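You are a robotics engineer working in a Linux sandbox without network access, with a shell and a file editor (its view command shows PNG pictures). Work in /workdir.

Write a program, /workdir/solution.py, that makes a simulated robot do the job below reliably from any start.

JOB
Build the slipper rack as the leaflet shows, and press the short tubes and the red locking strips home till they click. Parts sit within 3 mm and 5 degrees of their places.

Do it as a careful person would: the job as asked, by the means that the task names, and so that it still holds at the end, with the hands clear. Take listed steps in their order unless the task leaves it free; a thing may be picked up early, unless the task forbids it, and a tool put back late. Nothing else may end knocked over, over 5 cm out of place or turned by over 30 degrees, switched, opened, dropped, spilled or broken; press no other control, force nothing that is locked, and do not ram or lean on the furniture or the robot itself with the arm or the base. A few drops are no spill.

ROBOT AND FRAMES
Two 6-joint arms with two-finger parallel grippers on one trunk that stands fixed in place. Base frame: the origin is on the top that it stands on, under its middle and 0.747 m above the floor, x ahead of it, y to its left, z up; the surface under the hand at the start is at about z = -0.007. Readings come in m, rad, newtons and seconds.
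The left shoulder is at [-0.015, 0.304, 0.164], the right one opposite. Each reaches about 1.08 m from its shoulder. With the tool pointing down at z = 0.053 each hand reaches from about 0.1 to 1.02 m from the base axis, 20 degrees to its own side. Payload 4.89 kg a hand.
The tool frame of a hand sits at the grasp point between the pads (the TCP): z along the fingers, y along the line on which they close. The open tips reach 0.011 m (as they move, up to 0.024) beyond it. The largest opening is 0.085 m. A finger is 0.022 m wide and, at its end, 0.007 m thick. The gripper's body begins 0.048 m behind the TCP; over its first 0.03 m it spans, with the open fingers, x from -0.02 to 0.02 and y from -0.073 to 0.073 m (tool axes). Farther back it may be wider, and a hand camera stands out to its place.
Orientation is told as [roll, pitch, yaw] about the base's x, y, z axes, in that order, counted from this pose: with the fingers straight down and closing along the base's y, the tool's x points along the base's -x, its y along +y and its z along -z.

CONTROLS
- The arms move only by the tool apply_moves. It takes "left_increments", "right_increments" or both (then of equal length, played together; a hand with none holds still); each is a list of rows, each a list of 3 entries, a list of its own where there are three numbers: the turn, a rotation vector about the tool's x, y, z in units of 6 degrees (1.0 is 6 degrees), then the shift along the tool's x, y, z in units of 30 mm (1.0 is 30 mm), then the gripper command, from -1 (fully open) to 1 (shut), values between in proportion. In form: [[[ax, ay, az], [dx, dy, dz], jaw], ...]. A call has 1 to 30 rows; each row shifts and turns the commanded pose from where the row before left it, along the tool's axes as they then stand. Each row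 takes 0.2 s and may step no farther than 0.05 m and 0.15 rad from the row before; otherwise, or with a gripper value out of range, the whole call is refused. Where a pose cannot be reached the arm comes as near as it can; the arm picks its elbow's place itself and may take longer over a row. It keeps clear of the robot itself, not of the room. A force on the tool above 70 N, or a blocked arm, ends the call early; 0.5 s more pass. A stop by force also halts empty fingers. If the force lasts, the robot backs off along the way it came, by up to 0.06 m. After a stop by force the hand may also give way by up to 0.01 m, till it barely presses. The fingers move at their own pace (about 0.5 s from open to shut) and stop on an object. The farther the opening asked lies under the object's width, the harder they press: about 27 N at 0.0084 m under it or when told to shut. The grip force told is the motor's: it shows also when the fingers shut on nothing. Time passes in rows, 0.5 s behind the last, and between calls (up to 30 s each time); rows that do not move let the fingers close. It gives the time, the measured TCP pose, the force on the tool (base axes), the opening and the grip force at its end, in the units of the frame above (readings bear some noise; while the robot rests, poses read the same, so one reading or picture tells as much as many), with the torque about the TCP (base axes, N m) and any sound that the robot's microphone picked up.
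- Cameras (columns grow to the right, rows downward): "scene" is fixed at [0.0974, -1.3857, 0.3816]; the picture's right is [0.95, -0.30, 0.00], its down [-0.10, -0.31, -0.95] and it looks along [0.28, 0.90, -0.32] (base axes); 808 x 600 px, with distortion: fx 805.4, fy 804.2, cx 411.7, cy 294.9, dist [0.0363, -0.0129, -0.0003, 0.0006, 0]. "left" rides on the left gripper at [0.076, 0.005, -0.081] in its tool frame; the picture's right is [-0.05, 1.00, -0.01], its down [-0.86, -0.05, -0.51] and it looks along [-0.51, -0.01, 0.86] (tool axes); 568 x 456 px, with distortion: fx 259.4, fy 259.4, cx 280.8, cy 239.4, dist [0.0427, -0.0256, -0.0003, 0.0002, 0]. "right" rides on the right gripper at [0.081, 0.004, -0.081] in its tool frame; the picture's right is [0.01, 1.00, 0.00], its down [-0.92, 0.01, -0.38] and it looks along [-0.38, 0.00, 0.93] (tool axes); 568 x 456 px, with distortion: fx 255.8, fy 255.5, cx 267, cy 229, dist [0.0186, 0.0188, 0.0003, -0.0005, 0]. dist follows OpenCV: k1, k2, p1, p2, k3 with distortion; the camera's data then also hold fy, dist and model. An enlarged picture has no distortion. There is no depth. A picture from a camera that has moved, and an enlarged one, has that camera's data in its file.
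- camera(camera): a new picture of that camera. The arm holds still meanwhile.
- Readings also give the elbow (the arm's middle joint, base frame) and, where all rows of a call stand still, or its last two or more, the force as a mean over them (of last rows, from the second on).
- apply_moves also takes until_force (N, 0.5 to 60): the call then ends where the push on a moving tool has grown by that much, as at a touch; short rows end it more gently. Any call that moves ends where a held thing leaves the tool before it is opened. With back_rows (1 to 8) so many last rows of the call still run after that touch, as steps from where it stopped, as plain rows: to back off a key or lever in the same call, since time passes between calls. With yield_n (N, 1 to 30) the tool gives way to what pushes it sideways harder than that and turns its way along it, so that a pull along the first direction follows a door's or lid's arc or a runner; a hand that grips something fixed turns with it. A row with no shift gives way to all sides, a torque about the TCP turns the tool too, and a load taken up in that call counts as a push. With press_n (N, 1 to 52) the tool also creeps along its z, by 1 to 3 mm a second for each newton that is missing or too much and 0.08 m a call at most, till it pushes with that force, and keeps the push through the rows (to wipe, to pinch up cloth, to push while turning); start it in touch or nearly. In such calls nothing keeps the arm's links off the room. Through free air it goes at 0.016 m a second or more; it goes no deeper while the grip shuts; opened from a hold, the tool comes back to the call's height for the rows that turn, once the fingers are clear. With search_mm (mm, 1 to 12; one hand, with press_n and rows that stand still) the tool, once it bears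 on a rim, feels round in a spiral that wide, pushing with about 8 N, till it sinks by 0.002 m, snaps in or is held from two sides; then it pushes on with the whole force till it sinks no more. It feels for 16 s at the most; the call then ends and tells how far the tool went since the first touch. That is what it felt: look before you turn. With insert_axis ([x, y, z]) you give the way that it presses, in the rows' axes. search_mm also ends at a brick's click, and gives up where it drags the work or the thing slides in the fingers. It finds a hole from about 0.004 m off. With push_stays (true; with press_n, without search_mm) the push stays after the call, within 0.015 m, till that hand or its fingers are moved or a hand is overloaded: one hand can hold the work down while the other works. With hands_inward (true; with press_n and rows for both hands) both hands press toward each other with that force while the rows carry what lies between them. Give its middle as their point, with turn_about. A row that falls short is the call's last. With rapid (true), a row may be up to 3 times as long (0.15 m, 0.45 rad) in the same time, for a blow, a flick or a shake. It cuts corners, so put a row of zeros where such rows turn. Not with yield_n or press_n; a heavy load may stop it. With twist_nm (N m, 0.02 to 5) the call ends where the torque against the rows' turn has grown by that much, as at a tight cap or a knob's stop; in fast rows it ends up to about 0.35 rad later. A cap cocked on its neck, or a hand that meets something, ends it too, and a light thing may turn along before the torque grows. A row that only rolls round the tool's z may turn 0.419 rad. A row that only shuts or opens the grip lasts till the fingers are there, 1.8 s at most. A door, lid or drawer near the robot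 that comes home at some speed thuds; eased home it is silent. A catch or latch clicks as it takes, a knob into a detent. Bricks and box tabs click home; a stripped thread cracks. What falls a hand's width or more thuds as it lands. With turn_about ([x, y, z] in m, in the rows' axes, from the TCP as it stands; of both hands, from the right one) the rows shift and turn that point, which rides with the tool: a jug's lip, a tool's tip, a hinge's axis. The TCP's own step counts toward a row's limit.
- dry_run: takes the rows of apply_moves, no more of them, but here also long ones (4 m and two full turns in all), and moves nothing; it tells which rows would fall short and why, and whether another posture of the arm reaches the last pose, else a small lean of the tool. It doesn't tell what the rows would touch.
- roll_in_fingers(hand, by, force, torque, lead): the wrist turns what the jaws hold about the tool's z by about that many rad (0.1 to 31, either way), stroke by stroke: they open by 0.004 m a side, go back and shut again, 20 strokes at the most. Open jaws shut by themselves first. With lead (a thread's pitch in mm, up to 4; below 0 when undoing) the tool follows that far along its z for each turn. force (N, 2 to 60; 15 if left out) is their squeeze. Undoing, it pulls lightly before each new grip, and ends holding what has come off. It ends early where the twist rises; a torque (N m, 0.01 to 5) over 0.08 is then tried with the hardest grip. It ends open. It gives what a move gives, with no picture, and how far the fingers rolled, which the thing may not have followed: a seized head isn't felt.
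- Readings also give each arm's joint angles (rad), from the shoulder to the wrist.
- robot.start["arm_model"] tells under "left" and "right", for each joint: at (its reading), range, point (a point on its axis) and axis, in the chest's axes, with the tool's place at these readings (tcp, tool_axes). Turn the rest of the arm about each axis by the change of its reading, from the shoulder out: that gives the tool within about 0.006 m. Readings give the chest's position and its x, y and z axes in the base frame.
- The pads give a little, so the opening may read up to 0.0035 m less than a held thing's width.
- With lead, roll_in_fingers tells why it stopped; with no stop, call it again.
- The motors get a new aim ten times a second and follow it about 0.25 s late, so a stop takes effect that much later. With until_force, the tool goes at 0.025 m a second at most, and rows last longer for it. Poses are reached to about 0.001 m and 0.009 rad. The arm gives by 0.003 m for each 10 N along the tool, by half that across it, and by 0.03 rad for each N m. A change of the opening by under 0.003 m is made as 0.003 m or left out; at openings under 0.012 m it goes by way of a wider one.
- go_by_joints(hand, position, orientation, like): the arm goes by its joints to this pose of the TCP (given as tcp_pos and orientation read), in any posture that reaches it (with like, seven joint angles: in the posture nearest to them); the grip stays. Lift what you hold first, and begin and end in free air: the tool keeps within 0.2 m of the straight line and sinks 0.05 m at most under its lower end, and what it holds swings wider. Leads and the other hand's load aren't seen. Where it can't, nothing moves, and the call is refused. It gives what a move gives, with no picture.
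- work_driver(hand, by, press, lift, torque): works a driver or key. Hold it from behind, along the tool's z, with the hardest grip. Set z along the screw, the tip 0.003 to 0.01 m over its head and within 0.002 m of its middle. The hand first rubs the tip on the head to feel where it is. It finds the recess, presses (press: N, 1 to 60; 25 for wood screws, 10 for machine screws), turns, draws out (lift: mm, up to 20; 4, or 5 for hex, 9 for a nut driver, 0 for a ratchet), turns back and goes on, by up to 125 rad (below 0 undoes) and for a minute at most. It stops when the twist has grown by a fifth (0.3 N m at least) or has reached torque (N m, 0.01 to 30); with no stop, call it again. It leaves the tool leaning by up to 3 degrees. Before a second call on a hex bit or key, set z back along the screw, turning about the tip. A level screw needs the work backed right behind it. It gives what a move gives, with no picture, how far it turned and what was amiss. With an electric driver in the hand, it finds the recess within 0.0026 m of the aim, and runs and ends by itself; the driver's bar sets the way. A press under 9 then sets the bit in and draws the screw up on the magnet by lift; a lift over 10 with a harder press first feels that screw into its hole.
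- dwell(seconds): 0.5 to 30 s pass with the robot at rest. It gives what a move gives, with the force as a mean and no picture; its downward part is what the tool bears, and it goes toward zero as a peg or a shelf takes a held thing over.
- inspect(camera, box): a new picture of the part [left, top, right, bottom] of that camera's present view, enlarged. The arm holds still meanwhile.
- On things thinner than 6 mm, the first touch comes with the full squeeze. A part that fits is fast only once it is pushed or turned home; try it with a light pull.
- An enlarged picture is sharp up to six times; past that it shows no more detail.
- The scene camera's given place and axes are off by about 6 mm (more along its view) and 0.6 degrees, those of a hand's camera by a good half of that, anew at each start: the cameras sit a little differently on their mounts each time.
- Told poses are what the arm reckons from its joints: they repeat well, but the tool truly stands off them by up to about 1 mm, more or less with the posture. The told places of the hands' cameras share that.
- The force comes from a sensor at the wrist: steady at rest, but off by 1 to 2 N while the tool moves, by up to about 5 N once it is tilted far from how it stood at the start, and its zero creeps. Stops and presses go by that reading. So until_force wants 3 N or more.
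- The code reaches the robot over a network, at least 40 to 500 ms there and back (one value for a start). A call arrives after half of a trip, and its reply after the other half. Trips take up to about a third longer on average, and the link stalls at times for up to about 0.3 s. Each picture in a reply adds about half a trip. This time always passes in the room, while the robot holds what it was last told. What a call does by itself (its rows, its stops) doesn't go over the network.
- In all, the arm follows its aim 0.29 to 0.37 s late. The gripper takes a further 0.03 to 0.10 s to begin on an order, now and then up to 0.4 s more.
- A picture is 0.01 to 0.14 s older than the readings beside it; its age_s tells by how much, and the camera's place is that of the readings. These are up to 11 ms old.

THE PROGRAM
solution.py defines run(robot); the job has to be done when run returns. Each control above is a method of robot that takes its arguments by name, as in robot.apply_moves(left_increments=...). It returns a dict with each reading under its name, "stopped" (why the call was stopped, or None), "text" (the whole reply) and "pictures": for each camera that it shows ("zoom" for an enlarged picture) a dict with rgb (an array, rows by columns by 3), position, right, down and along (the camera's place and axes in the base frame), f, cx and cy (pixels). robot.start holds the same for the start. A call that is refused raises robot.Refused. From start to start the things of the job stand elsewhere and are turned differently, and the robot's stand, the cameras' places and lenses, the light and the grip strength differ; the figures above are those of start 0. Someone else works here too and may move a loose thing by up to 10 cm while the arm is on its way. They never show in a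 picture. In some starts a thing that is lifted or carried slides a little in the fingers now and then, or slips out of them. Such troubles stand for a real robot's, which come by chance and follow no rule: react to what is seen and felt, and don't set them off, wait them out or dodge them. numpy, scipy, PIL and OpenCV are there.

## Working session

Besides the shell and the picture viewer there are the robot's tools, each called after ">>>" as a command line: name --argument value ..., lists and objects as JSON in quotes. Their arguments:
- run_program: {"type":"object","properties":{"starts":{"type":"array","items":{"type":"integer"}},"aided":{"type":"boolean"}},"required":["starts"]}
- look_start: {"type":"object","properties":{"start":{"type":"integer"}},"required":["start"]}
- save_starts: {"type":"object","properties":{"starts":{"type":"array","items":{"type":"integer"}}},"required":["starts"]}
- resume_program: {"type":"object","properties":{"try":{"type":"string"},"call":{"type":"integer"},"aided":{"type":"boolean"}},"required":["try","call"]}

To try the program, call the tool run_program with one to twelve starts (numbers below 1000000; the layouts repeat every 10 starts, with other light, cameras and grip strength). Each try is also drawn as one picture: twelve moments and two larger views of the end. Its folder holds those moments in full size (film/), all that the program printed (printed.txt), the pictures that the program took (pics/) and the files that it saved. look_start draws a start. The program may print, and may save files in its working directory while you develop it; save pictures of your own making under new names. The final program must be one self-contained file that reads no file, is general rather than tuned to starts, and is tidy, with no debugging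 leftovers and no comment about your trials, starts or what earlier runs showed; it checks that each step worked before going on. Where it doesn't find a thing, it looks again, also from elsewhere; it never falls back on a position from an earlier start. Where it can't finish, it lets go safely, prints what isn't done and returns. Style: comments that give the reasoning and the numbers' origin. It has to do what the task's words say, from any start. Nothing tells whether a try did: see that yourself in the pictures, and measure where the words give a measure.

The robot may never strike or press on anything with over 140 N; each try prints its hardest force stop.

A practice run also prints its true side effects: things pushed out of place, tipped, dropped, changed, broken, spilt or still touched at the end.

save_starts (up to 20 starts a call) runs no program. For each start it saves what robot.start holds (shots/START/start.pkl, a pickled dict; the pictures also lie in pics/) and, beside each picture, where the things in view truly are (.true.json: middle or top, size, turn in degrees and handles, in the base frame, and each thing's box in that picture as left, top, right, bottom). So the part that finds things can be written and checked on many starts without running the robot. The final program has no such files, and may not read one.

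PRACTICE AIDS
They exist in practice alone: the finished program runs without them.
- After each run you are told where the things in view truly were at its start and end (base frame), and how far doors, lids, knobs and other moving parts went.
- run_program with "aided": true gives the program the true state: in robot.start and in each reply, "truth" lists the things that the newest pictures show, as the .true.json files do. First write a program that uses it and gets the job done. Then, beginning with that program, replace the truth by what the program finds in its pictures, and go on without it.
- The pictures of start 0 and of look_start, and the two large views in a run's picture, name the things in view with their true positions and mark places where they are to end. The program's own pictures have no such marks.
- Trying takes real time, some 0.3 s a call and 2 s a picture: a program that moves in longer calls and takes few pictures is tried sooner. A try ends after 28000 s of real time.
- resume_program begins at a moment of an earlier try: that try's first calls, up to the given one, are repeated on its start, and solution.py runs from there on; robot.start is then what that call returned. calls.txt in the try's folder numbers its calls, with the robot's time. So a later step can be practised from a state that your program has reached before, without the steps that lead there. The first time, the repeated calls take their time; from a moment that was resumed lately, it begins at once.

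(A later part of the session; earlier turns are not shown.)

```bash
cd /workdir; sed -n 1,330p dev/p4.py
```

```text
# ------------------------------------------------------------------------- looking and travelling

CRUISE = 0.26   # hand and load travel above this; the tallest things on the bench are bottles of 0.23
DROOP = 0.02    # a long part that turns a little in the fingers hangs this much lower

# How far each of the six coordinates of a pose is in doubt.
ON_BENCH = (0.01, 0.01, 0, 0, 0, 0.05)
ASKEW = (0.01, 0.01, 0.0007, 0.003, 0.003, 0.05)       # also by the arm's own error in its present posture
FALLEN = (0.01, 0.01, 0.004, 0.05, 0.05, 0.05)
IN_HAND = (0.005, 0.0005, 0.005, 0.002, 0.05, 0.003)   # the pads leave a part free in their plane only
ENDWISE = (0.005, 0.0005, 0.0003, 0, 0.002, 0.003)     # one view of a level tube doesn't tell its height
IN_RACK = (0.002, 0.002, 0.002, 0.02, 0.02, 0.02)


class Workplace:
    """Keeps track of the things on the bench, and takes the right hand safely among them."""

    def __init__(self, robot):
        self.robot, self.arm = robot, Arm(robot.start)
        self.hand = Hand(robot, "right", self.arm.correct)
        self.things, self.base, self.floor = [], None, -0.007
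        self.load = self.hold = None   # the part in the hand, and the tool's pose in its frame
        self.droop = DROOP             # how much lower than that it may hang

    def every(self, kind):
        return [thing for thing in self.things if thing.kind == kind]

    def besides(self, *left_out):
        return [thing for thing in self.things if thing not in left_out]

    def move(self, thing, pose):
        """Notes a thing's new pose; what stands in it has moved along."""
        for other in self.things:
            if other.on is thing:
                other.pose = pose @ inv(thing.pose) @ other.pose
        thing.pose = pose

    def load_balls(self):
        return self.load.at(inv(self.hold)).balls() if self.load else np.zeros((0, 4))

    def room(self, poses, touched=None, droop=0.0):
        opening = self.hand.opening or self.hand.read("grip_width")
        return self.arm.room(poses, opening, self.besides(self.load, touched), self.floor,
                             self.load_balls() + (0, 0, 0, droop))

    def route(self, start, goal):
        """The path up, across and down with the most room, the lower and shorter if it has enough."""
        balls = np.vstack([hand_balls(self.hand.opening), self.load_balls()])
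        cruise = self.floor + CRUISE + (self.droop - DROOP if self.load else 0)
        lifts = [cruise - (apply(pose, balls[:, :3])[:, 2] - balls[:, 3]).min() for pose in (start, goal)]
        options = []
        for extra, bow in itertools.product((0, 0.06, 0.12), (0, 0.08, 0.16)):
            first, last = (raised(pose, max(lift + extra, 0)) for pose, lift in zip((start, goal), lifts))
            stances = np.linspace(*self.arm.stances([first, last]), 40)
            stances[:, 1] += bow * np.sin(np.linspace(0, np.pi, 40))   # swings a long load wide of the arm
            across = list(self.arm.poses(stances))
            options.append((self.room(across, droop=DROOP), line(start, first) + across + line(last, goal)))
            if options[-1][0] > COMFORT:
                break
        return max(options, key=lambda option: round(option[0], 3))[1]

    def travel(self, goal):
        """Takes the hand to a pose if there is a free way. Gives whether there was."""
        start = self.hand.aim
        near = length((goal - start)[:2, 3]) < 0.1 and length(offset(start, goal)[3:]) < 0.6
        path = line(start, goal)
        if not near or self.room(path) < 0.9 * min(self.room([start, goal]), COMFORT):
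            path = self.route(start, goal)
        if self.room(path) < min(0, self.room([start]) - 0.001) or not self.hand.reaches(path):
            return False
        self.hand.follow(path, 0.03 if self.load else 0.04)
        if length(self.hand.read("wrist_force")) > 2 * TOUCH:   # it leans on something that wasn't seen
            self.hand.follow(path[::-1], 0.03)
            return False
        return True

    def view_of(self, picture):
        return View(picture, self.hand.read("grip_width"), self.arm)

    def look(self):
        return self.view_of(self.robot.camera(camera="right")["pictures"]["right"])

    def enlarged(self, view, points):
        """A sharper view of that part of the present view in which the points lie."""
        pixels, size = view.project(points), np.array(view.light.shape[::-1])
        half = size * min(((np.ptp(pixels, axis=0) + 60) / size).max(), 1) / 2
        middle = np.clip((pixels.min(0) + pixels.max(0)) / 2, half, size - half)
        box = [int(value) for value in (*middle - half, *middle + half)]
        picture = self.robot.inspect(camera="right", box=box)["pictures"]["zoom"]
        # It comes with a colour cast of its own.
        gains = view.rgb[box[1]:box[3], box[0]:box[2]].mean((0, 1)) / np.mean(picture["rgb"], (0, 1))
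        return self.view_of({**picture, "rgb": picture["rgb"] * gains})

    def look_at(self, spot, height, yaw=0.0, slant=0.0):
        """A view of a spot (x, y) on the bench in a list, empty if the hand can't get there. The spot
        comes to lie a little above the picture's middle, clear of the fingers."""
        tilt = np.arctan2(-self.arm.camera[0, 2], self.arm.camera[2, 2]) - 0.17
        for outward, higher in ((0, 0), (0.06, 0.03), (-0.08, 0.03), (0.14, 0.06)):
            eye = [*spot[:2], self.floor] + (height + higher) * (Z - np.tan(slant) * turn(Z, yaw)[:3, 0])
            pose = (flat(*eye + outward * X, yaw) @ turn(Y, tilt - slant) @ DOWN @ shift(*-self.arm.camera[:3, 3]))
            if self.room([pose]) > 0 and self.travel(pose):
                return [self.look()]
        return []

    def track(self, thing, views, freedom=ON_BENCH):
        """Refits a thing near where it was. Gives whether it is there."""
        bars = [bar for bar in self.every("bar") if bar.on is thing]
        if thing is self.base:
            self.move(thing, flat(*thing.pose[:2, 3], self.floor, yaw_of(thing.pose)))
            freedom = ASKEW
        freedom = (np.reshape(freedom, (2, 3)) @ np.abs(thing.pose[:3, :3])).ravel()   # into the thing's own axes
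        best, best_pose = 0.55, None
        for step in (shift(), shift(0.004), shift(-0.004), shift(0, 0.004), shift(0, -0.004)):
            trial = thing.at(step @ thing.pose)
            share = fit(views, trial, freedom, self.besides(thing, thing.on, *bars), (0.005, 0.003, 0.002, 0.001),
                        [bar.at(step @ bar.pose) for bar in bars]).max()
            if share > best + 0.03:
                best, best_pose = share, trial.pose
            if share > 0.9:
                break
        if best_pose is not None:
            self.move(thing, best_pose)
        return best_pose is not None

    def sightings(self, thing, views, window, yaws, count):
        """Things like this one on the bench within the window that are none of the others, the plainest first."""
        found = []
        for _, pose in scan(views, thing, window, yaws, count):
            trial = thing.at(pose)
            share = fit(views, trial, ON_BENCH, (), (0.008, 0.005, 0.003, 0.002, 0.001)).max()
            if share > 0.6:
                found.append((share + scores(views, trial, trial.pose[None], 0)[0], trial))
        known = [other for other in self.every(thing.kind) if other is not thing]
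        fresh = []
        for _, trial in sorted(found, key=lambda pair: -pair[0]):
            if gaps(trial.pose[None, :3, 3], 0, known + fresh)[0] > 0.004:
                fresh.append(trial)
        return fresh

    def views_round(self, spot, points, height):
        """Enlarged views of the points around a spot from up to three sides, as a fallen part's height
        has to be told by parallax. They are taken between the shoulder, which would hide it, and the wall."""
        x, y = np.clip(spot[0] - 0.05, 0.2, 0.38), spot[1] - 0.05
        return [self.enlarged(view, points) for outward, slant in ((0, 0), (0.12, 0.3), (0.12, -0.15))
                for view in self.look_at((x + outward, y), height, -np.pi / 2, slant)]

    def likeness(self, trial, views, others):
        """Fits a part that may have fallen. Gives how well it suits the views, from 0 to about 1.7."""
        marks = []
        for channel in dict.fromkeys((trial.channel, CHANNEL.get(trial.kind, "red"))):
            seen = trial.at(trial.pose, channel)
            reaches = (0.008, 0.005, 0.003, 0.002, 0.001)
            if channel == "steel":   # gleams mislead from afar, but the ends show even against white
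                seen.pose = best_of(views, seen, seen.pose @ nudges(spread(0.06, 0.001), 0, 0, 0, 0, 0), 0)
                reaches = reaches[2:]
            marks.append(fit(views, seen, FALLEN, others, reaches).mean() + scores(views, seen, seen.pose[None], 0)[0])
            if marks[-1] == max(marks):
                trial.pose = seen.pose
        # Slats, rails and the other parts have the same straight edges, but it can't lie inside them.
        middle = np.linspace(*seen.ends(), 9)
        inside = np.median(gaps(middle, 0, [other for other in others if other.kind != "clutter"])) < 0.003
        sunk = middle[:, 2].min() < self.floor + 0.001
        return 0 if inside or sunk else np.quantile(marks, 0.7)

    def find_part(self, part, views, window, guesses):
        """Finds a part at one of the guessed poses, or lying any way within the window; the likeliest
        places get a closer look. Gives whether it did."""
        others = self.besides(part)
        lying = (part.at(shift(z=self.floor + RODS[part.kind][1] * part.scale), "grey") if part.kind in RODS
                 else part.at(shift(z=self.floor)))
        found = scan(views[:1], lying, window, spread(np.pi if part.kind == "bar" else 1.6, 0.02), 24)
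        if part.kind == "bar":   # it may have tumbled
            rolls = part.rolls(np.arange(16) * np.pi / 8)
            for _, pose in scan(views[:1], part.at(lying.pose @ rolls[4]), window, spread(1.6, 0.02), 5):
                pose = propped(views, part.at(pose))
                guesses = [*guesses, *pose @ rolls, *pose @ HALF_TURN @ rolls]
        if part.kind == "post":   # it may lean in its hole, or stand on the bench or on something near by
            foot = shift(POST_HALF * part.scale)
            leans = inv(foot) @ nudges(0, 0, 0, 0, spread(0.22, 0.02), spread(0.22, 0.02)) @ foot
            steps = nudges(spread(0.105, 0.003), spread(0.105, 0.003), (-0.012, -0.005, 0.015, 0.021, 0.027), 0, 0, 0)
            guesses = [best_of(views, part, poses[gaps(poses[:, :3, 3], 0, others) > 0.004], 1.0)
                       for pose in guesses for poses in (pose @ leans, steps @ pose)
                       if gaps(poses[:, :3, 3], 0, others).max() > 0.004]
        trials = [part.at(pose) for pose in guesses] + [lying.at(propped(views, lying.at(pose))) for _, pose in found]
        marks = np.array([self.likeness(trial, views, others) for trial in trials])
        for trial in [trials[i] for i in np.argsort(-marks)[:3] if marks[i] > 0.7]:
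            close = self.views_round(trial.pose[:2, 3], trial.ends(), 0.38)
            if len(close) > 1 and self.likeness(trial, close, others) > 1.12:
                part.pose, part.on = trial.pose, None
                if np.abs(part.ends() - lying.ends())[:, 2].max() < 0.004 and not part.roll():
                    part.pose = flat(*part.pose[:2, 3], 0, yaw_of(part.pose)) @ lying.pose
                return True
        return False

    def find_shifted(self, thing, views, window):
        """Finds a thing that stands on the bench as before, within the window. Gives whether it did."""
        for found in self.sightings(thing, views, window, spread(0.8, 0.025), 4)[:1]:
            self.move(thing, found.pose)
        return self.track(thing, views)

    def locate(self, thing, spot=None, guesses=()):
        """Looks for a thing that isn't where it was, from three sides and then farther afield: someone
        may have moved it by 10 cm, or it has fallen and rolled. Its neighbours may have been knocked."""
        spot = thing.pose[:2, 3] if spot is None else spot
        for step in ((0, 0), (-0.1, 0.25), (-0.1, -0.25), (0.15, 0.1), (0.15, -0.1), (-0.18, 0), (0, 0.5), (0, -0.5)):
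            x, y = np.clip(spot + step, (0.12, -1.05), (0.5, 0.08))   # short of wall and left hand
            half = 0.12 + length(thing.ends()[0] - thing.pose[:3, 3])
            corners = np.array([(x + a * half, y + b * half, self.floor) for a, b in CORNERS])
            views = self.views_round((x, y), corners, 0.44)
            if len(views) < 2:
                continue
            window = (x - 0.18, x + 0.18, y - 0.18, y + 0.18)
            for other in self.besides(thing, self.load):
                if (not other.on and other.kind in BULK and length(other.pose[:2, 3] - (x, y)) < 0.16
                        and not self.track(other, views)):
                    self.find_shifted(other, views, window)
            if (self.find_part(thing, views, window, [thing.pose, *guesses]) if thing.kind in ENGAGEMENT
                    else self.find_shifted(thing, views, window)):
                return
        raise Missing(f"a {thing.kind} was not found")

    def take_stock(self, views):
        """Finds everything else in the views, once the base is known. Gives whether all is there."""
        k, (x, y) = self.base.scale, self.base.pose[:2, 3]
        self.things, bench = [self.base], (0.05, 0.6, -1.05, 0.15)
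        for view in views:
            view.place()
        for kind, number, window, turns in (("holder", 1, bench, 1.6), ("rest", 1, bench, 1.6),
                                            ("bar", 2, bench, np.pi), ("strip", 2, bench, 1.6),
                                            ("leaflet", 1, (x + 0.11, x + 0.35, y - 0.3, y + 0.3), 0.4)):
            found = self.sightings(Thing(kind, shift(z=self.floor), k), views, window, spread(turns, 0.025), 8)[:number]
            self.things += found
        for holder in self.every("holder"):
            self.things += [Thing("post", holder.pose @ shift(i * HOLDER_PITCH * k, 0, (HOLDER_FLOOR + POST_HALF) * k)
                                  @ UPRIGHT, k, holder) for i in (-1.5, -0.5, 0.5, 1.5)]
        for rest in self.every("rest"):
            self.things += [Thing("tube", rest.pose @ shift(0, i * REST_PITCH * k, REST_TOP * k), k, rest)
                            for i in range(-2, 3)]
        return len(self.things) == 17

    def calibrate(self, views, height_doubt):
        """Fits the base, the kit's scale, the bench's height and the errors of arm and camera to views
        of the base. Gives whether they all agree."""
        base, (x, y), told_aim = self.base, self.base.pose[:2, 3], self.arm.correct([self.hand.aim], -1)
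        window = (x - 0.05, x + 0.05, y - 0.05, y + 0.05)   # at first they differ by up to a slat's width
        self.arm.zeros, self.arm.mount = np.zeros(4), np.eye(4)
        for view in views:
            view.place()
        for _ in range(2):
            seen_at = [scan([view], base, window, spread(0.08, 0.02))[0][1] for view in views]
            shares = fit(views, base, (0.02, 0.02, height_doubt, 0, 0, 0.1), self.every("post"),
                         (0.008, 0.008, 0.005, 0.003, 0.002, 0.001, 0.001), seen_at=seen_at)
            if shares.min() > 0.6:
                break
        self.floor, self.hand.aim = base.pose[2, 3], self.arm.correct(told_aim, 1)[0]
        return shares.min() > 0.6

    def unfold(self):
        """The arm may start out bent over backward, with its elbow low. Then it is swung up over its
        shoulder first, and only then round to the front."""
        hand, first = self.hand, float(self.hand.read("joint angles")[0])
        if abs(first - self.arm.stances([hand.pose])[0, 0]) < 0.5:
            return
        for heading, lean, fold in ((first, -0.9, 1), (first, -0.5, 1), (1, -0.45, 1.1), (-0.3, -0.3, 1.3)):
            wrist = WRIST_LINK + 1j * (UPPER_ARM / np.exp(1j * lean) + FOREARM / np.exp(1j * (lean + fold)))
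            pose = self.arm.poses(np.array([[heading, wrist.real, wrist.imag, 0, np.pi / 2, heading]]))[0]
            hand.reply = self.robot.go_by_joints(hand="right", position=pose[:3, 3].tolist(), orientation=[0, 0, 0],
                                                 like=[heading, lean, 0, fold, lean + fold, np.pi / 2, heading])
            hand.aim = hand.pose

    def survey(self):
        """Finds the kit, and learns the camera's errors from views of the base from many sides."""
        self.unfold()
        self.hand.go(raised(self.hand.aim, max(0.36 - self.hand.aim[2, 3], 0)))
        for attempt in range(3):
            views = [view for y, yaw in ((-0.98, -1.57), (-0.8, 0), (-0.6, 0), (-0.37, 0), (-0.1, 0))
                     for view in self.look_at((0.3 + 0.03 * attempt, y + 0.04 * attempt), 0.46, yaw, 0.05)]
            if len(views) < 3:
                continue
            (_, pose), k = max(((scan(views[-2:-1], Thing("base", shift(z=self.floor), k), (0.15, 0.55, -0.6, -0.15),
                                      spread(0.8, 0.03))[0], k) for k in np.arange(0.88, 1.13, 0.03)),
                               key=lambda option: option[0][0])
            self.base = base = Thing("base", pose, k)
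            self.calibrate(views[-3:], 0.005)
            self.take_stock(views)
            slanted = [view for yaw, slant in ((1.57, 0.4), (1.57, -0.2), (-1.57, 0.5), (-1.57, -0.2))
                       for view in self.look_at(base.pose[:2, 3] + [0.03, 0], 0.41, yaw, slant)]
            if len(slanted) > 2 and self.calibrate(views[-3:] + slanted, 0.02) and self.take_stock(views):
                slats = apply(base.pose, np.array([[(i * SLAT_PITCH, 0, SLAT_TOP) for i in range(-2, 3)]]) * base.scale)
                self.arm.cast = float(np.median([sample(view.tint, view.project(slats)) for view in slanted]))
                leaflet = self.every("leaflet")[0]
                self.things.append(Clutter(views + slanted, self.besides(leaflet), leaflet, self.arm.shoulder))
                return
        raise Missing("not all of the kit was found")


# -------------------------------------------------------------------------------------- building

CLEAR = 0.07      # this far over a grasp, the fingers are clear of the part and the camera sees it
HOVER = 0.018     # this far over the mouth of its place, a part is clear of it even if it has slid
SEATED = 0.0035   # a part that has missed its place lies at least 6 mm too high, the pins' height


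class Builder(Workplace):
    """Builds the rack, and takes up a step again if it didn't work."""

    def __init__(self, robot):
        super().__init__(robot)
        self.site, self.leeway = None, LEAFLET_PUSH   # where to build, and how far the leaflet may still go
        self.picked_from = None                       # where the last part was picked up
        self.fallen = None                            # a part that is astray, and the spot where it fell

    def push_leaflet(self, distance):
        """Pushes the leaflet back with both finger tips, low down so that it doesn't tip. They ride up
        its slope as they go, so as not to wedge it against the bench."""
        leaflet, hand = self.every("leaflet")[0], self.hand
        back, (inward, _, upward) = leaflet.pose[:3, 0], (leaflet.pose @ LEAFLET_FACE)[:3, :3].T
        hand.open_to(0.085)
        for height, tilt in itertools.product((0.045, 0.06, 0.08), (0, 0.2)):
            touch = (leaflet.pose @ shift(height * np.tan(LEAFLET_LEAN), 0, height) @ turn(Y, tilt) @ DOWN
                     @ shift(0.011, 0, -0.011))   # the open tips' corner
            start, end = shift(*-0.008 * back) @ touch, shift(*distance * (back + 0.5 * upward)) @ touch
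            if self.room(line(start, end), leaflet) > 0.01 and self.travel(raised(start, 0.03)):
                if not hand.feel([start], TOUCH):
                    hand.feel([end], 2 * TOUCH)
                    moved = (hand.pose - touch)[:3, 3] @ inward / (back @ inward)
                    self.move(leaflet, leaflet.pose @ shift(moved))
                    self.leeway -= max(moved, 0)
```

```bash
cd /workdir; sed -n 331,640p dev/p4.py
```

```text
                hand.go(raised(hand.aim, 0.04))
                return

    def make_room(self):
        """Slides the base out of the shoulder housing's sweep."""
        base, hand, leaflet = self.base, self.hand, self.every("leaflet")[0]
        for attempt in range(7):
            loose = [thing for thing in self.besides(base, leaflet) if thing.on is not base]
            leeway = self.leeway if self.leeway > 0.004 and attempt < 3 else 0
            site, push = choose_site(base, leaflet, leeway, loose, self.arm.shoulder)
            if push:
                self.push_leaflet(push)
                continue
            if length(base.ends() - base.at(site).ends()).max() > 0.004:
                self.grip(base, site)
                hand.feel([site @ inv(base.pose) @ hand.aim], 2 * TOUCH)
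                self.release()
                if not self.track(base, [self.look()]):
                    self.locate(base)
            if length(base.ends() - base.at(site).ends()).max() < 0.005:
                self.site = site
                return
        raise Trouble("the base didn't slide")

    def plan(self, part, goal):
        """The easiest grasp that the controller agrees to: the hold, and the turns of part and goal that suit it."""
        verdicts = {}
        for _, hold, start, end in grasps(self.arm, part, goal, self.besides(part), self.floor)[:40]:
            for pose in (start @ hold, end @ hold):
                if pose.tobytes() not in verdicts:
                    verdicts[pose.tobytes()] = self.hand.reaches(self.route(self.hand.aim, pose))
                if not verdicts[pose.tobytes()]:
                    break
            else:
                return hold, inv(part.pose) @ start, inv(goal) @ end
        raise Trouble(f"no grasp of a {part.kind} is within reach")

    def grip(self, part, goal):
        """Shuts the fingers on a part so that it can be taken to the goal. Gives the turn of the goal
        that suits the hold."""
        hand = self.hand
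        hold, same, suited = self.plan(part, goal)
        hand.opening = approach_width(part)
        above = raised(part.pose @ same @ hold, CLEAR)
        if not self.travel(above):
            raise Trouble(f"there is no way to a {part.kind}")
        view = self.look()
        # Steel shows faint edges, so a tube is placed by the stand that it is in, or else by several views.
        sought = part.on or part
        if sought.kind in RODS or self.track(sought, [view]):
            grasp, sought = part.pose @ same @ hold @ inv(view.tool) @ hand.aim, part
            if (not hand.feel([raised(grasp, CLEAR - 0.008), grasp], TOUCH)
                    and abs(hand.open_to(0) - part.width()) < 0.004):
                part.pose, part.on = part.pose @ same, None
                # The pads centre and align the part, but leave it as it lay within their plane.
                self.hold = hold @ nudge(offset(part.pose @ hold, hand.pose) * [1, 0, 1, 0, 1, 0])
                self.load, self.droop, hand.holds = part, DROOP, True
                return suited
            hand.open_to(approach_width(part))
            hand.go(above)
        self.locate(sought)
        raise Trouble(f"a {part.kind} was not where it had been")

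    def pick_up(self, part, goal):
        """Grips a part and lifts it clear. Gives the turn of the goal that suits the hold."""
        hand, aside = self.hand, way_out(part, self.besides(part))
        suited = self.grip(part, goal)
        self.picked_from, lifted = aside @ part.pose, raised(hand.aim, LIFT)
        hand.follow(line(hand.aim, lifted) + line(lifted, aside @ lifted), 0.015, rest=0)
        return suited

    def release(self):
        hand, part = self.hand, self.load
        self.move(part, hand.pose @ inv(self.hold))
        self.load, hand.holds = None, False
        hand.open_to(approach_width(part.at(DOWN @ inv(self.hold))))
        if abs(hand.aim[2, 1]) > 0.7:   # one finger is under the part
            hand.go(hand.aim @ shift(z=-0.025), 0.005)
        hand.go(raised(hand.aim, CLEAR), 0.02)

    def free_hand(self):
        """After a step that went wrong: puts the part back where it came from, and sees how it lies or
        where it fell."""
        part, hand = self.load, self.hand
        if part and (part is self.base or hand.clicked):
            self.release()
        elif part:
            if hand.holds:
                hand.go(raised(hand.aim, 0.03), 0.015)
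                self.travel(raised(self.picked_from @ self.hold, 0.02 + self.droop))
                hand.feel([raised(hand.aim, self.floor - hand.aim[2, 3])], TOUCH)
                self.release()
            # Till it is found, the arm keeps clear of where it most likely is.
            self.load, self.fallen, part.pose = None, (part, hand.pose[:2, 3]), self.picked_from
        if self.fallen:
            self.locate(*self.fallen, [self.base.pose @ self.open_places()[0].pose])
            self.fallen = None

    def shove(self, rod, goal):
        """Pushes a rod that lies against something along itself with the shut fingers, till it can be
        taken to the goal."""
        hand, others = self.hand, self.besides(rod)
        half, radius = np.multiply(RODS[rod.kind], rod.scale)
        hand.open_to(0)
        for distance, pose in itertools.product(np.arange(0.03, 0.2, 0.03), (rod.pose, rod.pose @ HALF_TURN)):
            shoved = rod.at(pose @ shift(distance))
            if (gaps(np.linspace(pose[:3, 3], shoved.ends()[1], 20), radius, others).min() < -0.004
                    or not grasps(self.arm, shoved, goal, others, self.floor)):
                continue
            starts = [flat(*(pose @ shift(-half - 0.02, aside))[:3, 3], yaw_of(pose) + yaw) @ DOWN
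                      @ shift(z=0.002 - TIP) for aside in (0, 0.007, -0.007) for yaw in np.arange(4) * np.pi / 2]
            path = max((line(raised(start, CLEAR), start) + [shift(*(distance + 0.015) * pose[:3, 0]) @ start]
                        for start in starts), key=lambda path: self.room(path + line(*path[-2:]), rod))
            if self.room(path + line(*path[-2:]), rod) > 0 and self.travel(path[0]):
                hand.feel(path[-2:], TOUCH)
                hand.go(raised(hand.aim, CLEAR))
                rod.pose = shoved.pose
                return self.locate(rod)

    def lay_out(self, part, goal):
        """Lays a stray part where the hand has room to take it as its goal needs: back where it was at
        first or, if the hand has to be at a slant, up on the base's slats."""
        k, poses = part.scale, [thing.home for thing in self.every(part.kind)]
        if part.kind == "post":
            poses = self.base.pose @ nudges((0, -0.02, 0.02), (0, -0.06, 0.06), (SLAT_TOP + POST_R) * k, 0, 0,
                                            (1, -1, 0.5, -0.5, 0))
        elif part.roll():   # a bar that is set on its edge, turned by over 0.92 rad, tips onto the next face
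            poses = (self.base.pose @ nudges(0, (0.09 * k, 0.075 * k, -0.09 * k), SLAT_TOP * k + 0.01, 0, 0, (0, np.pi))
                     @ part.rolls(part.roll() * np.pi / 2 - 1.04 * np.sign(part.roll())))
        for pose in poses:
            laid, others = part.at(pose), self.besides(part)
            if (gaps(np.linspace(*laid.ends(), 9), 0, others).min() > -0.001
                    and grasps(self.arm, *((part, pose) if part.roll() else (laid, goal)), others, self.floor)):
                if part.kind in RODS and not grasps(self.arm, part, pose, others, self.floor):
                    self.shove(part, pose)
                self.picked_from = pose @ self.pick_up(part, pose)
                return self.free_hand()

    def gauge(self, part, view):
        """Measures a part that is, or just was, in the fingers, in which it may have slid."""
        if part.kind in RODS:
            ends = sorted(part.ends(), key=lambda end: length(end - view.eye))
            freedom, span = (IN_HAND, 1) if part.kind == "post" else (ENDWISE, 0.17)
            view = self.enlarged(view, ends[0] + np.outer((-0.04, span), ends[1] - ends[0]))
            for _ in range(2):
                place_by_ends(view, part, freedom)
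                share = fit([view], part, freedom, (), (0.002, 0.0015, 0.001, 0.0005))[0]
            share *= part.kind == "post" or looks_round(view, part)
        else:
            slides = nudges(spread(0.016, 0.002), 0, spread(0.012, 0.002), 0, spread(0.2, 0.04), 0)
            slid = part.at(best_of([view], part, part.pose @ slides, 2.0))
            share, slid_share = (fit([view], trial, IN_HAND)[0] for trial in (part, slid))
            if slid_share > share:
                part.pose, share = slid.pose, slid_share
        return share > 0.5

    def height_over(self, goal):
        """How far the hand is above where it would be with its load at the goal."""
        return (self.hand.pose - goal @ self.hold)[2, 3]

    def lower_tube(self, goal, grip):
        """A long tube has under 1 mm of play at each end. So its far end goes in first, a little short
        of the notch's wall; then it is drawn toward that wall till the near end drops in too."""
        hand, k = self.hand, self.load.scale
        goal = goal @ (roll := turn(X, -np.arctan2(goal[2, 1], goal[2, 2])))
        grip, lift = inv(roll) @ grip, NOTCH_DEPTH * k + 0.002
        slanted = shift(z=lift / 2) @ turn(Y, lift / (2 * TUBE_HALF * k))
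        path = [goal @ shift(-0.003, 0, lift) @ slanted @ grip, goal @ shift(-0.003) @ slanted @ grip]
        for inward in np.arange(0, 0.005, 0.001):
            hand.feel(path + [goal @ shift(inward) @ slanted @ grip, goal @ shift(inward, 0, -0.005) @ grip],
                      TOUCH, 0.003)
            if self.height_over(goal @ inv(roll)) < SEATED:
                return
            hand.go(raised(hand.aim, 0.004), rest=0)
            path = []

    def set_in(self, slot):
        """Lowers the load into its place, told in the base's frame."""
        part, hand, base = self.load, self.hand, self.base
        engagement = ENGAGEMENT[part.kind] * part.scale
        for attempt in range(7):
            if not self.travel(raised(base.pose @ slot @ self.hold, engagement + HOVER)):
                raise Trouble(f"there is no way to the place of a {part.kind}")
            view = self.look()
            part.pose = view.tool @ inv(self.hold)
            if not self.gauge(part, view):
                self.droop = length(part.ends()[0] - part.pose[:3, 3])   # it may hang by its end
                raise Trouble(f"a {part.kind} has slid far in the fingers")
            self.hold = inv(part.pose) @ view.tool
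            if not self.track(base, [view]):
                self.locate(base)
                continue
            goal, grip = base.pose @ slot, inv(part.pose) @ hand.aim
            error = offset(part.pose, raised(goal, engagement + HOVER))
            if length(error[:3]) + 0.1 * length(error[3:]) > 0.007 + 0.001 * attempt:
                continue
            if part.kind == "tube":
                self.lower_tube(goal, grip)
            else:
                hand.feel([raised(goal, height) @ grip for height in (engagement + 0.01, -0.006)], TOUCH, 0.003)
            if hand.clicked or self.height_over(goal) < SEATED:
                return
            hand.go(raised(goal, engagement + 0.01) @ grip, 0.01, 0)
        raise Trouble(f"a {part.kind} didn't go in")

    def check_seat(self, part, slot):
        """Looks at a part that has been let go: it has to lie in its place."""
        base, view = self.base, self.look()
        self.track(base, [view])
        place = part.at(base.pose @ slot)
        part.pose = place.pose
        if part.kind == "tube":   # an end that is 2 mm out leaves the other lying on the notch's wall
            fits = self.gauge(part, view) and abs(offset(place.pose, part.pose)[0]) < 0.0023
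        else:
            fits = self.track(part, [view], IN_RACK) and length(part.ends() - place.ends()).max() < SEATED
        if not fits:
            raise Trouble(f"a {part.kind} doesn't lie in its place")

    def press_on(self, spot):
        """Presses on a spot with the tips of the shut fingers."""
        hand = self.hand
        yaw = np.arctan2(-hand.aim[0, 1], hand.aim[1, 1])
        hand.open_to(0)
        for tilt, spin in itertools.product((0, 0.2, -0.2, 0.4, -0.4), sorted(spread(np.pi, np.pi / 8), key=abs)):
            touch = flat(*spot, yaw + spin) @ DOWN @ turn(Y, tilt) @ shift(z=-TIP)
            if self.room([raised(touch, 0.01)]) > 0 and self.travel(raised(touch, 0.02)):
                hand.feel([raised(touch, -0.005)], TOUCH, 0.003)
                hand.press()
                hand.go(raised(touch, 0.04))
                return

    def build_in(self, part, slot):
        """Takes a part to its place, told in the base's frame, and presses it home if it has to click."""
        hand, base = self.hand, self.base
        if not hand.clicked:
            if (abs(part.pose[2, 0]) < 0.7 and length(offset(part.home, part.pose)[:3]) > 0.01 and not part.on
                    and not grasps(self.arm, part, base.pose @ slot, self.besides(part), self.floor)):
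                self.lay_out(part, base.pose @ slot)
            slot = slot @ self.pick_up(part, base.pose @ slot)
            self.set_in(slot)
            if part.kind == "post":   # the grip passes on 25 to 30 N before it slips
                hand.press()
            self.release()
        if not hand.clicked and part.kind != "post":
            self.check_seat(part, slot)
        part.pose = base.pose @ slot
        if part.kind in ("post", "strip"):
            top = part.pose[:3, 3] + (POST_HALF if part.kind == "post" else STRIP_TOP) * part.scale * Z
            for along in (0, 0) if part.kind == "post" else (0, SOCKET_X, -SOCKET_X, 0):
                if not hand.clicked:
                    self.press_on(top + along * part.scale * part.pose[:3, 0])
            if not hand.clicked:
                raise Trouble(f"a {part.kind} didn't click")
        part.on, hand.clicked = base, False

    def open_places(self):
        """The places that no part is built into yet, in building order and in the base's frame."""
        return rack_parts(self.base.at(np.eye(4)))[sum(thing.on is self.base for thing in self.things):]

    def build(self):
        self.survey()
        for place in self.open_places():
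            tried = []
            for tries_left in range(7, -1, -1):
                try:
                    self.free_hand()
                    astray = self.site is None or length(offset(self.site, self.base.pose)[:3]) > 0.015
                    if astray and tries_left > 4:   # if it can't be slid, it may yet do where it stands
                        self.make_room()
                    # A stray part comes first, as it may be in the way; one that failed thrice, last.
                    part = min((thing for thing in self.every(place.kind) if thing.on is not self.base),
                               key=lambda thing: (tried.count(thing) // 3, thing not in tried, bool(thing.on)))
                    tried.append(part)
                    self.build_in(part, place.pose)
                    break
                except (Trouble, self.robot.Refused) as trouble:
                    if not tries_left:
                        raise
                    print(f"Trying again: {trouble}.")

    def stand_clear(self):
        if self.hand.holds:
            self.free_hand()
        self.hand.go(raised(self.hand.aim, max(0.36 - self.hand.aim[2, 3], 0)))


def park_left(robot):
    """The left hand starts over the long tubes; it goes up and to its own side."""
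    left = Hand(robot, "left")
    up = raised(left.aim, max(0.38 - left.aim[2, 3], 0))
    left.follow(line(left.aim, up) + line(up, shift(0.42, 0.33, 0.4) @ DOWN))


def run(robot):
    builder = Builder(robot)
    for steps in ((lambda: park_left(robot), builder.build), (builder.stand_clear,)):
        try:
            for step in steps:
                step()
        except Exception as trouble:   # whatever it was, the hand still has to let go and stand clear
            print(f"Giving up: {trouble}.")
    missing = [place.kind for place in builder.open_places()] if builder.base else ["all parts"]
    print(f"Not built in: {', '.join(missing)}." if missing else "The rack is built.")
```

```bash
cd /workdir; cat dev/build.sh; cat dev/x_log.py; cat dev/resume.py; cat dev/sum.py; cat dev/ed.py; dev/build.sh dev/x_log.py
```

```text
#!/bin/bash
# build.sh [extra dev file]
cd /workdir; cat dev/p1.py dev/p2.py dev/p3.py dev/p3b.py dev/p4.py > solution.py
for f in "$@"; do cat $f >> solution.py; done
python3 -B -c "import runpy;runpy.run_path(\"solution.py\")" && python3 dev/lint.py


# ---- dev hooks
import pickle, time, traceback, sys
np.set_printoptions(precision=4, suppress=True, linewidth=200)
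LOG=[];QUIET=[];FINDS=[];FITS=[];PICS={};STATE={};CUR={'n':0,'B':None,'truth':None}
def log(*a): LOG.append('%3d '%CUR['n']+' '.join(str(x) for x in a))
def mm(v): return '['+' '.join('%.1f'%(x*1000) for x in np.ravel(v))+']'
TN={'bar':'side bar','strip':'locking strip','holder':'tube holder','rest':'tube rest','tube':'long tube','post':'short tube','leaflet':'leaflet','base':'slipper rack base'}
def terr(th):
    c=[t for t in CUR['truth'] or [] if t['name']==TN[th.kind]]
    if not c: return ''
    p=apply(th.pose,np.array([{'base':(0,0,.02),'bar':(0,0,.02),'strip':(0,0,.006),'holder':(0,0,.013),'rest':(0,0,.009),'leaflet':(.0965/th.scale,0,.1325/th.scale)}.get(th.kind,(0,0,0))])*th.scale)[0]
    t=min(c,key=lambda t:length(p-t['centre']));return 'TRUE-ERR '+mm(p-t['centre'])+(' tilt %s'%t['tilt'] if t.get('tilt') and th.kind!='tube' else ' dz %.0f'%(1000*np.diff(t['foot_top_z'])[0]) if th.kind=='tube' else '')
class Spy:
    def __init__(s,r): s.r=r;s.start=r.start;s.Refused=r.Refused
    def __getattr__(s,name):
        f=getattr(s.r,name)
        def g(**k):
            CUR['n']+=1
            if CUR['n']>2500: raise RuntimeError('call cap')
            r=f(**k)
            if name in('camera','inspect'): CUR['truth']=r.get('truth')
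            if name=='dry_run' and 'right hand would fall short' in r: log('DRY',str(r['right hand would fall short'])[:150])
            if name=='apply_moves':
                h=[t for t in r['text'].splitlines() if t.startswith('heard') or 'leant' in t]
                if h or r['stopped'] or 'until_force' in k: log('  mv',mm(r['right_tcp_pos']),'F',np.round(r['right_wrist_force'],1),'T',np.round(r['right_ft_torque'],2),'w',mm(r['right_grip_width']),h or '',(r['stopped'] or '').replace('stopped in row','row').replace('(right hand)','').replace('the force on the tool changed','F')[:(20 if 'force on' in (r['stopped'] or '') else 200)])
            return r
        return g
_vi=View.__init__
def _v(self,picture,opening,arm):
    _vi(self,picture,opening,arm);self.n=CUR['n'];PICS[self.n]=(self.told,float(opening))
View.__init__=_v
_fit=fit
def fit(views,thing,freedom,others=(),*a,**k):
    p=thing.pose;r=_fit(views,thing,freedom,others,*a,**k);who=sys._getframe(1).f_code.co_name
    if who!='sightings':
        if not QUIET: log('  fit',who,thing.kind,r.round(2),mm(offset(p,thing.pose)),terr(thing),'prior '+terr(thing.at(p))[9:] if who=='gauge' else '')
        FITS.append(dict(share=r,n=[v.n for v in views],who=who,kind=thing.kind,k=thing.scale,before=p,after=thing.pose,mount=views[0].arm.mount,zeros=views[0].arm.zeros,shoulder=views[0].arm.shoulder,freedom=freedom,others=[(o.kind,o.pose) for o in others]))
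    return r
def snapshot(B):
    ix=lambda t:None if t is None else B.things.index(t)
    d={k:v for k,v in B.__dict__.items() if k not in('robot','hand','arm','mount','things','base','load','fallen')}
    return dict(d=pickle.loads(pickle.dumps(d)),things=[{**t.__dict__,'on':ix(t.on)} for t in B.things],load=ix(B.load),fallen=B.fallen and (ix(B.fallen[0]),B.fallen[1]),mount=B.arm.mount,zeros=B.arm.zeros,cast=B.arm.cast,hand={k:v for k,v in B.hand.__dict__.items() if k not in('robot','reply','correct')},shoulder=B.arm.shoulder,camera=B.arm.camera,reply={k:v for k,v in B.hand.reply.items() if k not in('pictures','truth')})
def wrap(cls,name,quiet=False):
    f=getattr(cls,name)
    def g(self,*a,**k):
        CUR['B']=self
        if name in('build_in','free_hand'): STATE[CUR['n']]=snapshot(self)
        d=' '.join(x.kind if isinstance(x,Thing) else x if isinstance(x,str) else mm(x[:3,3]) if getattr(x,'shape',0)==(4,4) else '' for x in a)
        p=a[0].pose if a and isinstance(a[0],Thing) else None
        if not quiet: log('>',name,d)
        r=f(self,*a,**k)
        if name=='plan': log('  hold',mm(r[0][:3,3]),'stance',self.arm.stances([a[0].pose@r[1]@r[0],a[1]@r[2]@r[0]]).round(2).tolist())
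        elif name=='locate': log('  locate',d,r,mm(offset(p,a[0].pose)),terr(a[0]))
        elif name=='take_stock': log('  stock',r,[(t.kind,mm(t.pose[:2,3])) for t in self.things if t.on is None],'k %.4f'%self.base.scale,mm(self.floor),'zeros',mm(self.arm.zeros),'mount',mm(offset(np.eye(4),self.arm.mount)))
        elif r is False or r is np.False_: log('  FAILED',name,d)
        return r
    setattr(cls,name,g)
for _n in ('push_leaflet','make_room','build_in','set_in','press_on','shove','lay_out'): wrap(Builder,_n)
for _n in ('plan','locate','travel','take_stock','track','free_hand'): wrap(Builder,_n,True)
_ho=Builder.height_over
def ho(self,g):
    r=_ho(self,g);log('  over',self.load.kind,mm(r));return r
Builder.height_over=ho
_gauge=Builder.gauge
def gauge(self,part,view):
    p=part.pose;QUIET.append(1);r=_gauge(self,part,view);QUIET.pop()
    log('  gauge' if self.load else '  seat',part.kind,r,FITS[-1]['share'].round(2),mm(offset(p,part.pose)),terr(part));return r
Builder.gauge=gauge
_lk=Builder.likeness;MARKS=[]
def lk(self,trial,views,others):
    QUIET.append(1);r=_lk(self,trial,views,others);QUIET.pop();MARKS.append((views[0].n,r,FITS[-1]['share'].round(2),mm(trial.pose[:3,3]),terr(trial)));return r
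Builder.likeness=lk
_fp=Builder.find_part
def fp(self,part,views,window,guesses):
    MARKS.clear();FINDS.append(dict(n=[v.n for v in views],window=window,guesses=guesses,part=self.things.index(part),state=snapshot(self),truth=CUR['truth']))
    log('  truly',[(mm(t['centre']),t.get('tilt')) for t in CUR['truth'] or [] if t['name']==TN[part.kind] and all(length(o.pose[:2,3]-t['centre'][:2])>.005 for o in self.every(part.kind) if o is not part)])
    r=_fp(self,part,views,window,guesses)
    log('  find',part.kind,r,' | '.join('%.2f %s'%(x[1],x[3]) for x in sorted([m for m in MARKS if m[0]==views[0].n],key=lambda m:-m[1])[:4]))
    for m in MARKS:
        if m[0]!=views[0].n: log('    close %d %.2f %s %s %s'%m)
    return r
Builder.find_part=fp
_print=print
def print(*a): _print(CUR['n'],*a);log('PRINT',*a)
_run=run
def run(robot):
    t=time.time()
    try: _run(Spy(robot))
    except Exception: print(traceback.format_exc())
    finally:
        open('log.txt','w').write('\n'.join(LOG)+'\n');pickle.dump(dict(finds=FINDS,fits=FITS,pics=PICS,state=STATE),open('log.pkl','wb'));print('calls',CUR['n'],'real %.0fs'%(time.time()-t))
# resume.py run call  -> builds solution.py that goes on from the saved state
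import pickle,sys,os,base64
L=pickle.load(open(f'/workdir/runs/{sys.argv[1]}/log.pkl','rb'))
if len(sys.argv)<3: print(list(L['state']));sys.exit()
n=int(sys.argv[2])
for t,t0 in zip(L['state'][n]['things'],L['state'][min(L['state'])]['things']): t.setdefault('home',t0['pose'])
open('/workdir/tmp/x_res.py','w').write(f'''
import base64
_S=pickle.loads(base64.b64decode({base64.b64encode(pickle.dumps(L['state'][n]))!r}));CUR['n']={n}
def _init(self,robot):
    self.droop=DROOP;self.__dict__.update(_S['d']);self.robot=robot;self.hand=Hand.__new__(Hand);self.hand.__dict__.update(_S['hand']);self.hand.robot=robot
    self.hand.reply=_S.get('reply') or robot.start
    self.arm=Arm.__new__(Arm);self.arm.shoulder=_S['shoulder'];self.arm.camera=_S['d']['camera'] if 'camera' in _S['d'] else _S['camera']
    self.arm.mount=_S['mount'];self.arm.zeros=_S.get('zeros',np.zeros(4));self.hand.correct=self.arm.correct;self.arm.cast=_S.get('cast',.03);self.things=[object.__new__(Clutter if t['kind']=='clutter' else Thing) for t in _S['things']]
    for t,d in zip(self.things,_S['things']): t.channel=CHANNEL.get(d['kind'],'red');t.__dict__.update(d);t.on=None if d['on'] is None else self.things[d['on']]
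    self.fallen=None if _S.get('fallen') is None else (self.things[_S['fallen'][0]],_S['fallen'][1]);self.base=self.things[0];self.load=None if _S['load'] is None else self.things[_S['load']]
    globals().get('DROPPED',[]).extend(t for t in self.things if t.on is None and (t.kind in RODS or length(offset(t.home,t.pose))>.02) or self.fallen and t is self.fallen[0] or t is self.load)
    if 'right_tcp_pos' not in self.hand.reply: self.hand.send([self.hand.aim])
_init0=Builder.__init__
Builder.__init__=_init;Builder.survey=lambda self:None
def park_left(robot): pass
''')
os.system('/workdir/dev/build.sh dev/x_log.py tmp/x_res.py '+' '.join(sys.argv[3:]))
# sum.py runs.. : short digest of logs
import sys,re,collections
for r in sys.argv[1:]:
    L=open(f'/workdir/runs/{r}/log.txt').read().splitlines();out=[];cur=None
    for l in L:
        if '> build_in' in l or '> make_room' in l:
            cur=dict(n=l.split()[0],k=(l.split()+['room'])[3],g=0,o=[],p=0,s=0,F=0,x=[]);out.append(cur)
        if not cur: continue
        if ' gauge ' in l: cur['g']+=1
        if ' over ' in l: cur['o'].append(l.split('[')[1][:-1])
        if '> press_on' in l: cur['p']+=1
        if 'push_leaflet' in l: cur['x'].append('push')
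        if 'heard' in l: cur['x'].append(re.search(r"heard[^']*",l).group(0)[6:].replace('a ','').strip()[:12])
        if 'FAILED' in l or 'PRINT' in l and 'Try' in l or 'leant' in l: cur['x'].append(l.strip()[:70])
        m=re.search(r' F \[([^\]]*)\]',l)
        if m: cur['F']=max(cur['F'],sum(float(v)**2 for v in m.group(1).split())**.5)
    print(r,' | '.join('%s %s g%d%s o%s F%.0f %s'%(c['n'],c['k'],c['g'],' p%d'%c['p'] if c['p'] else '',','.join(dict.fromkeys(c['o'])),c['F'],';'.join(c['x'])) for c in out))
class F:
    def __init__(s,n): s.n='/workdir/dev/'+n;s.t=open(s.n).read()
    def sub(s,a,b):
        assert a in s.t,a
        s.t=s.t.replace(a,b);return s.save()
    def between(s,a,b,new):
        i=s.t.index(a);j=s.t.index(b,i) if b else len(s.t);s.t=s.t[:i]+new+s.t[j:];return s.save()
    def save(s): open(s.n,'w').write(s.t);return s
p1,p2,p3,p3b,p4,xl=map(F,('p1.py','p2.py','p3.py','p3b.py','p4.py','x_log.py'))
NO ATTR {'TOP', 'CELL', 'append'}
lines 1668 long []
```

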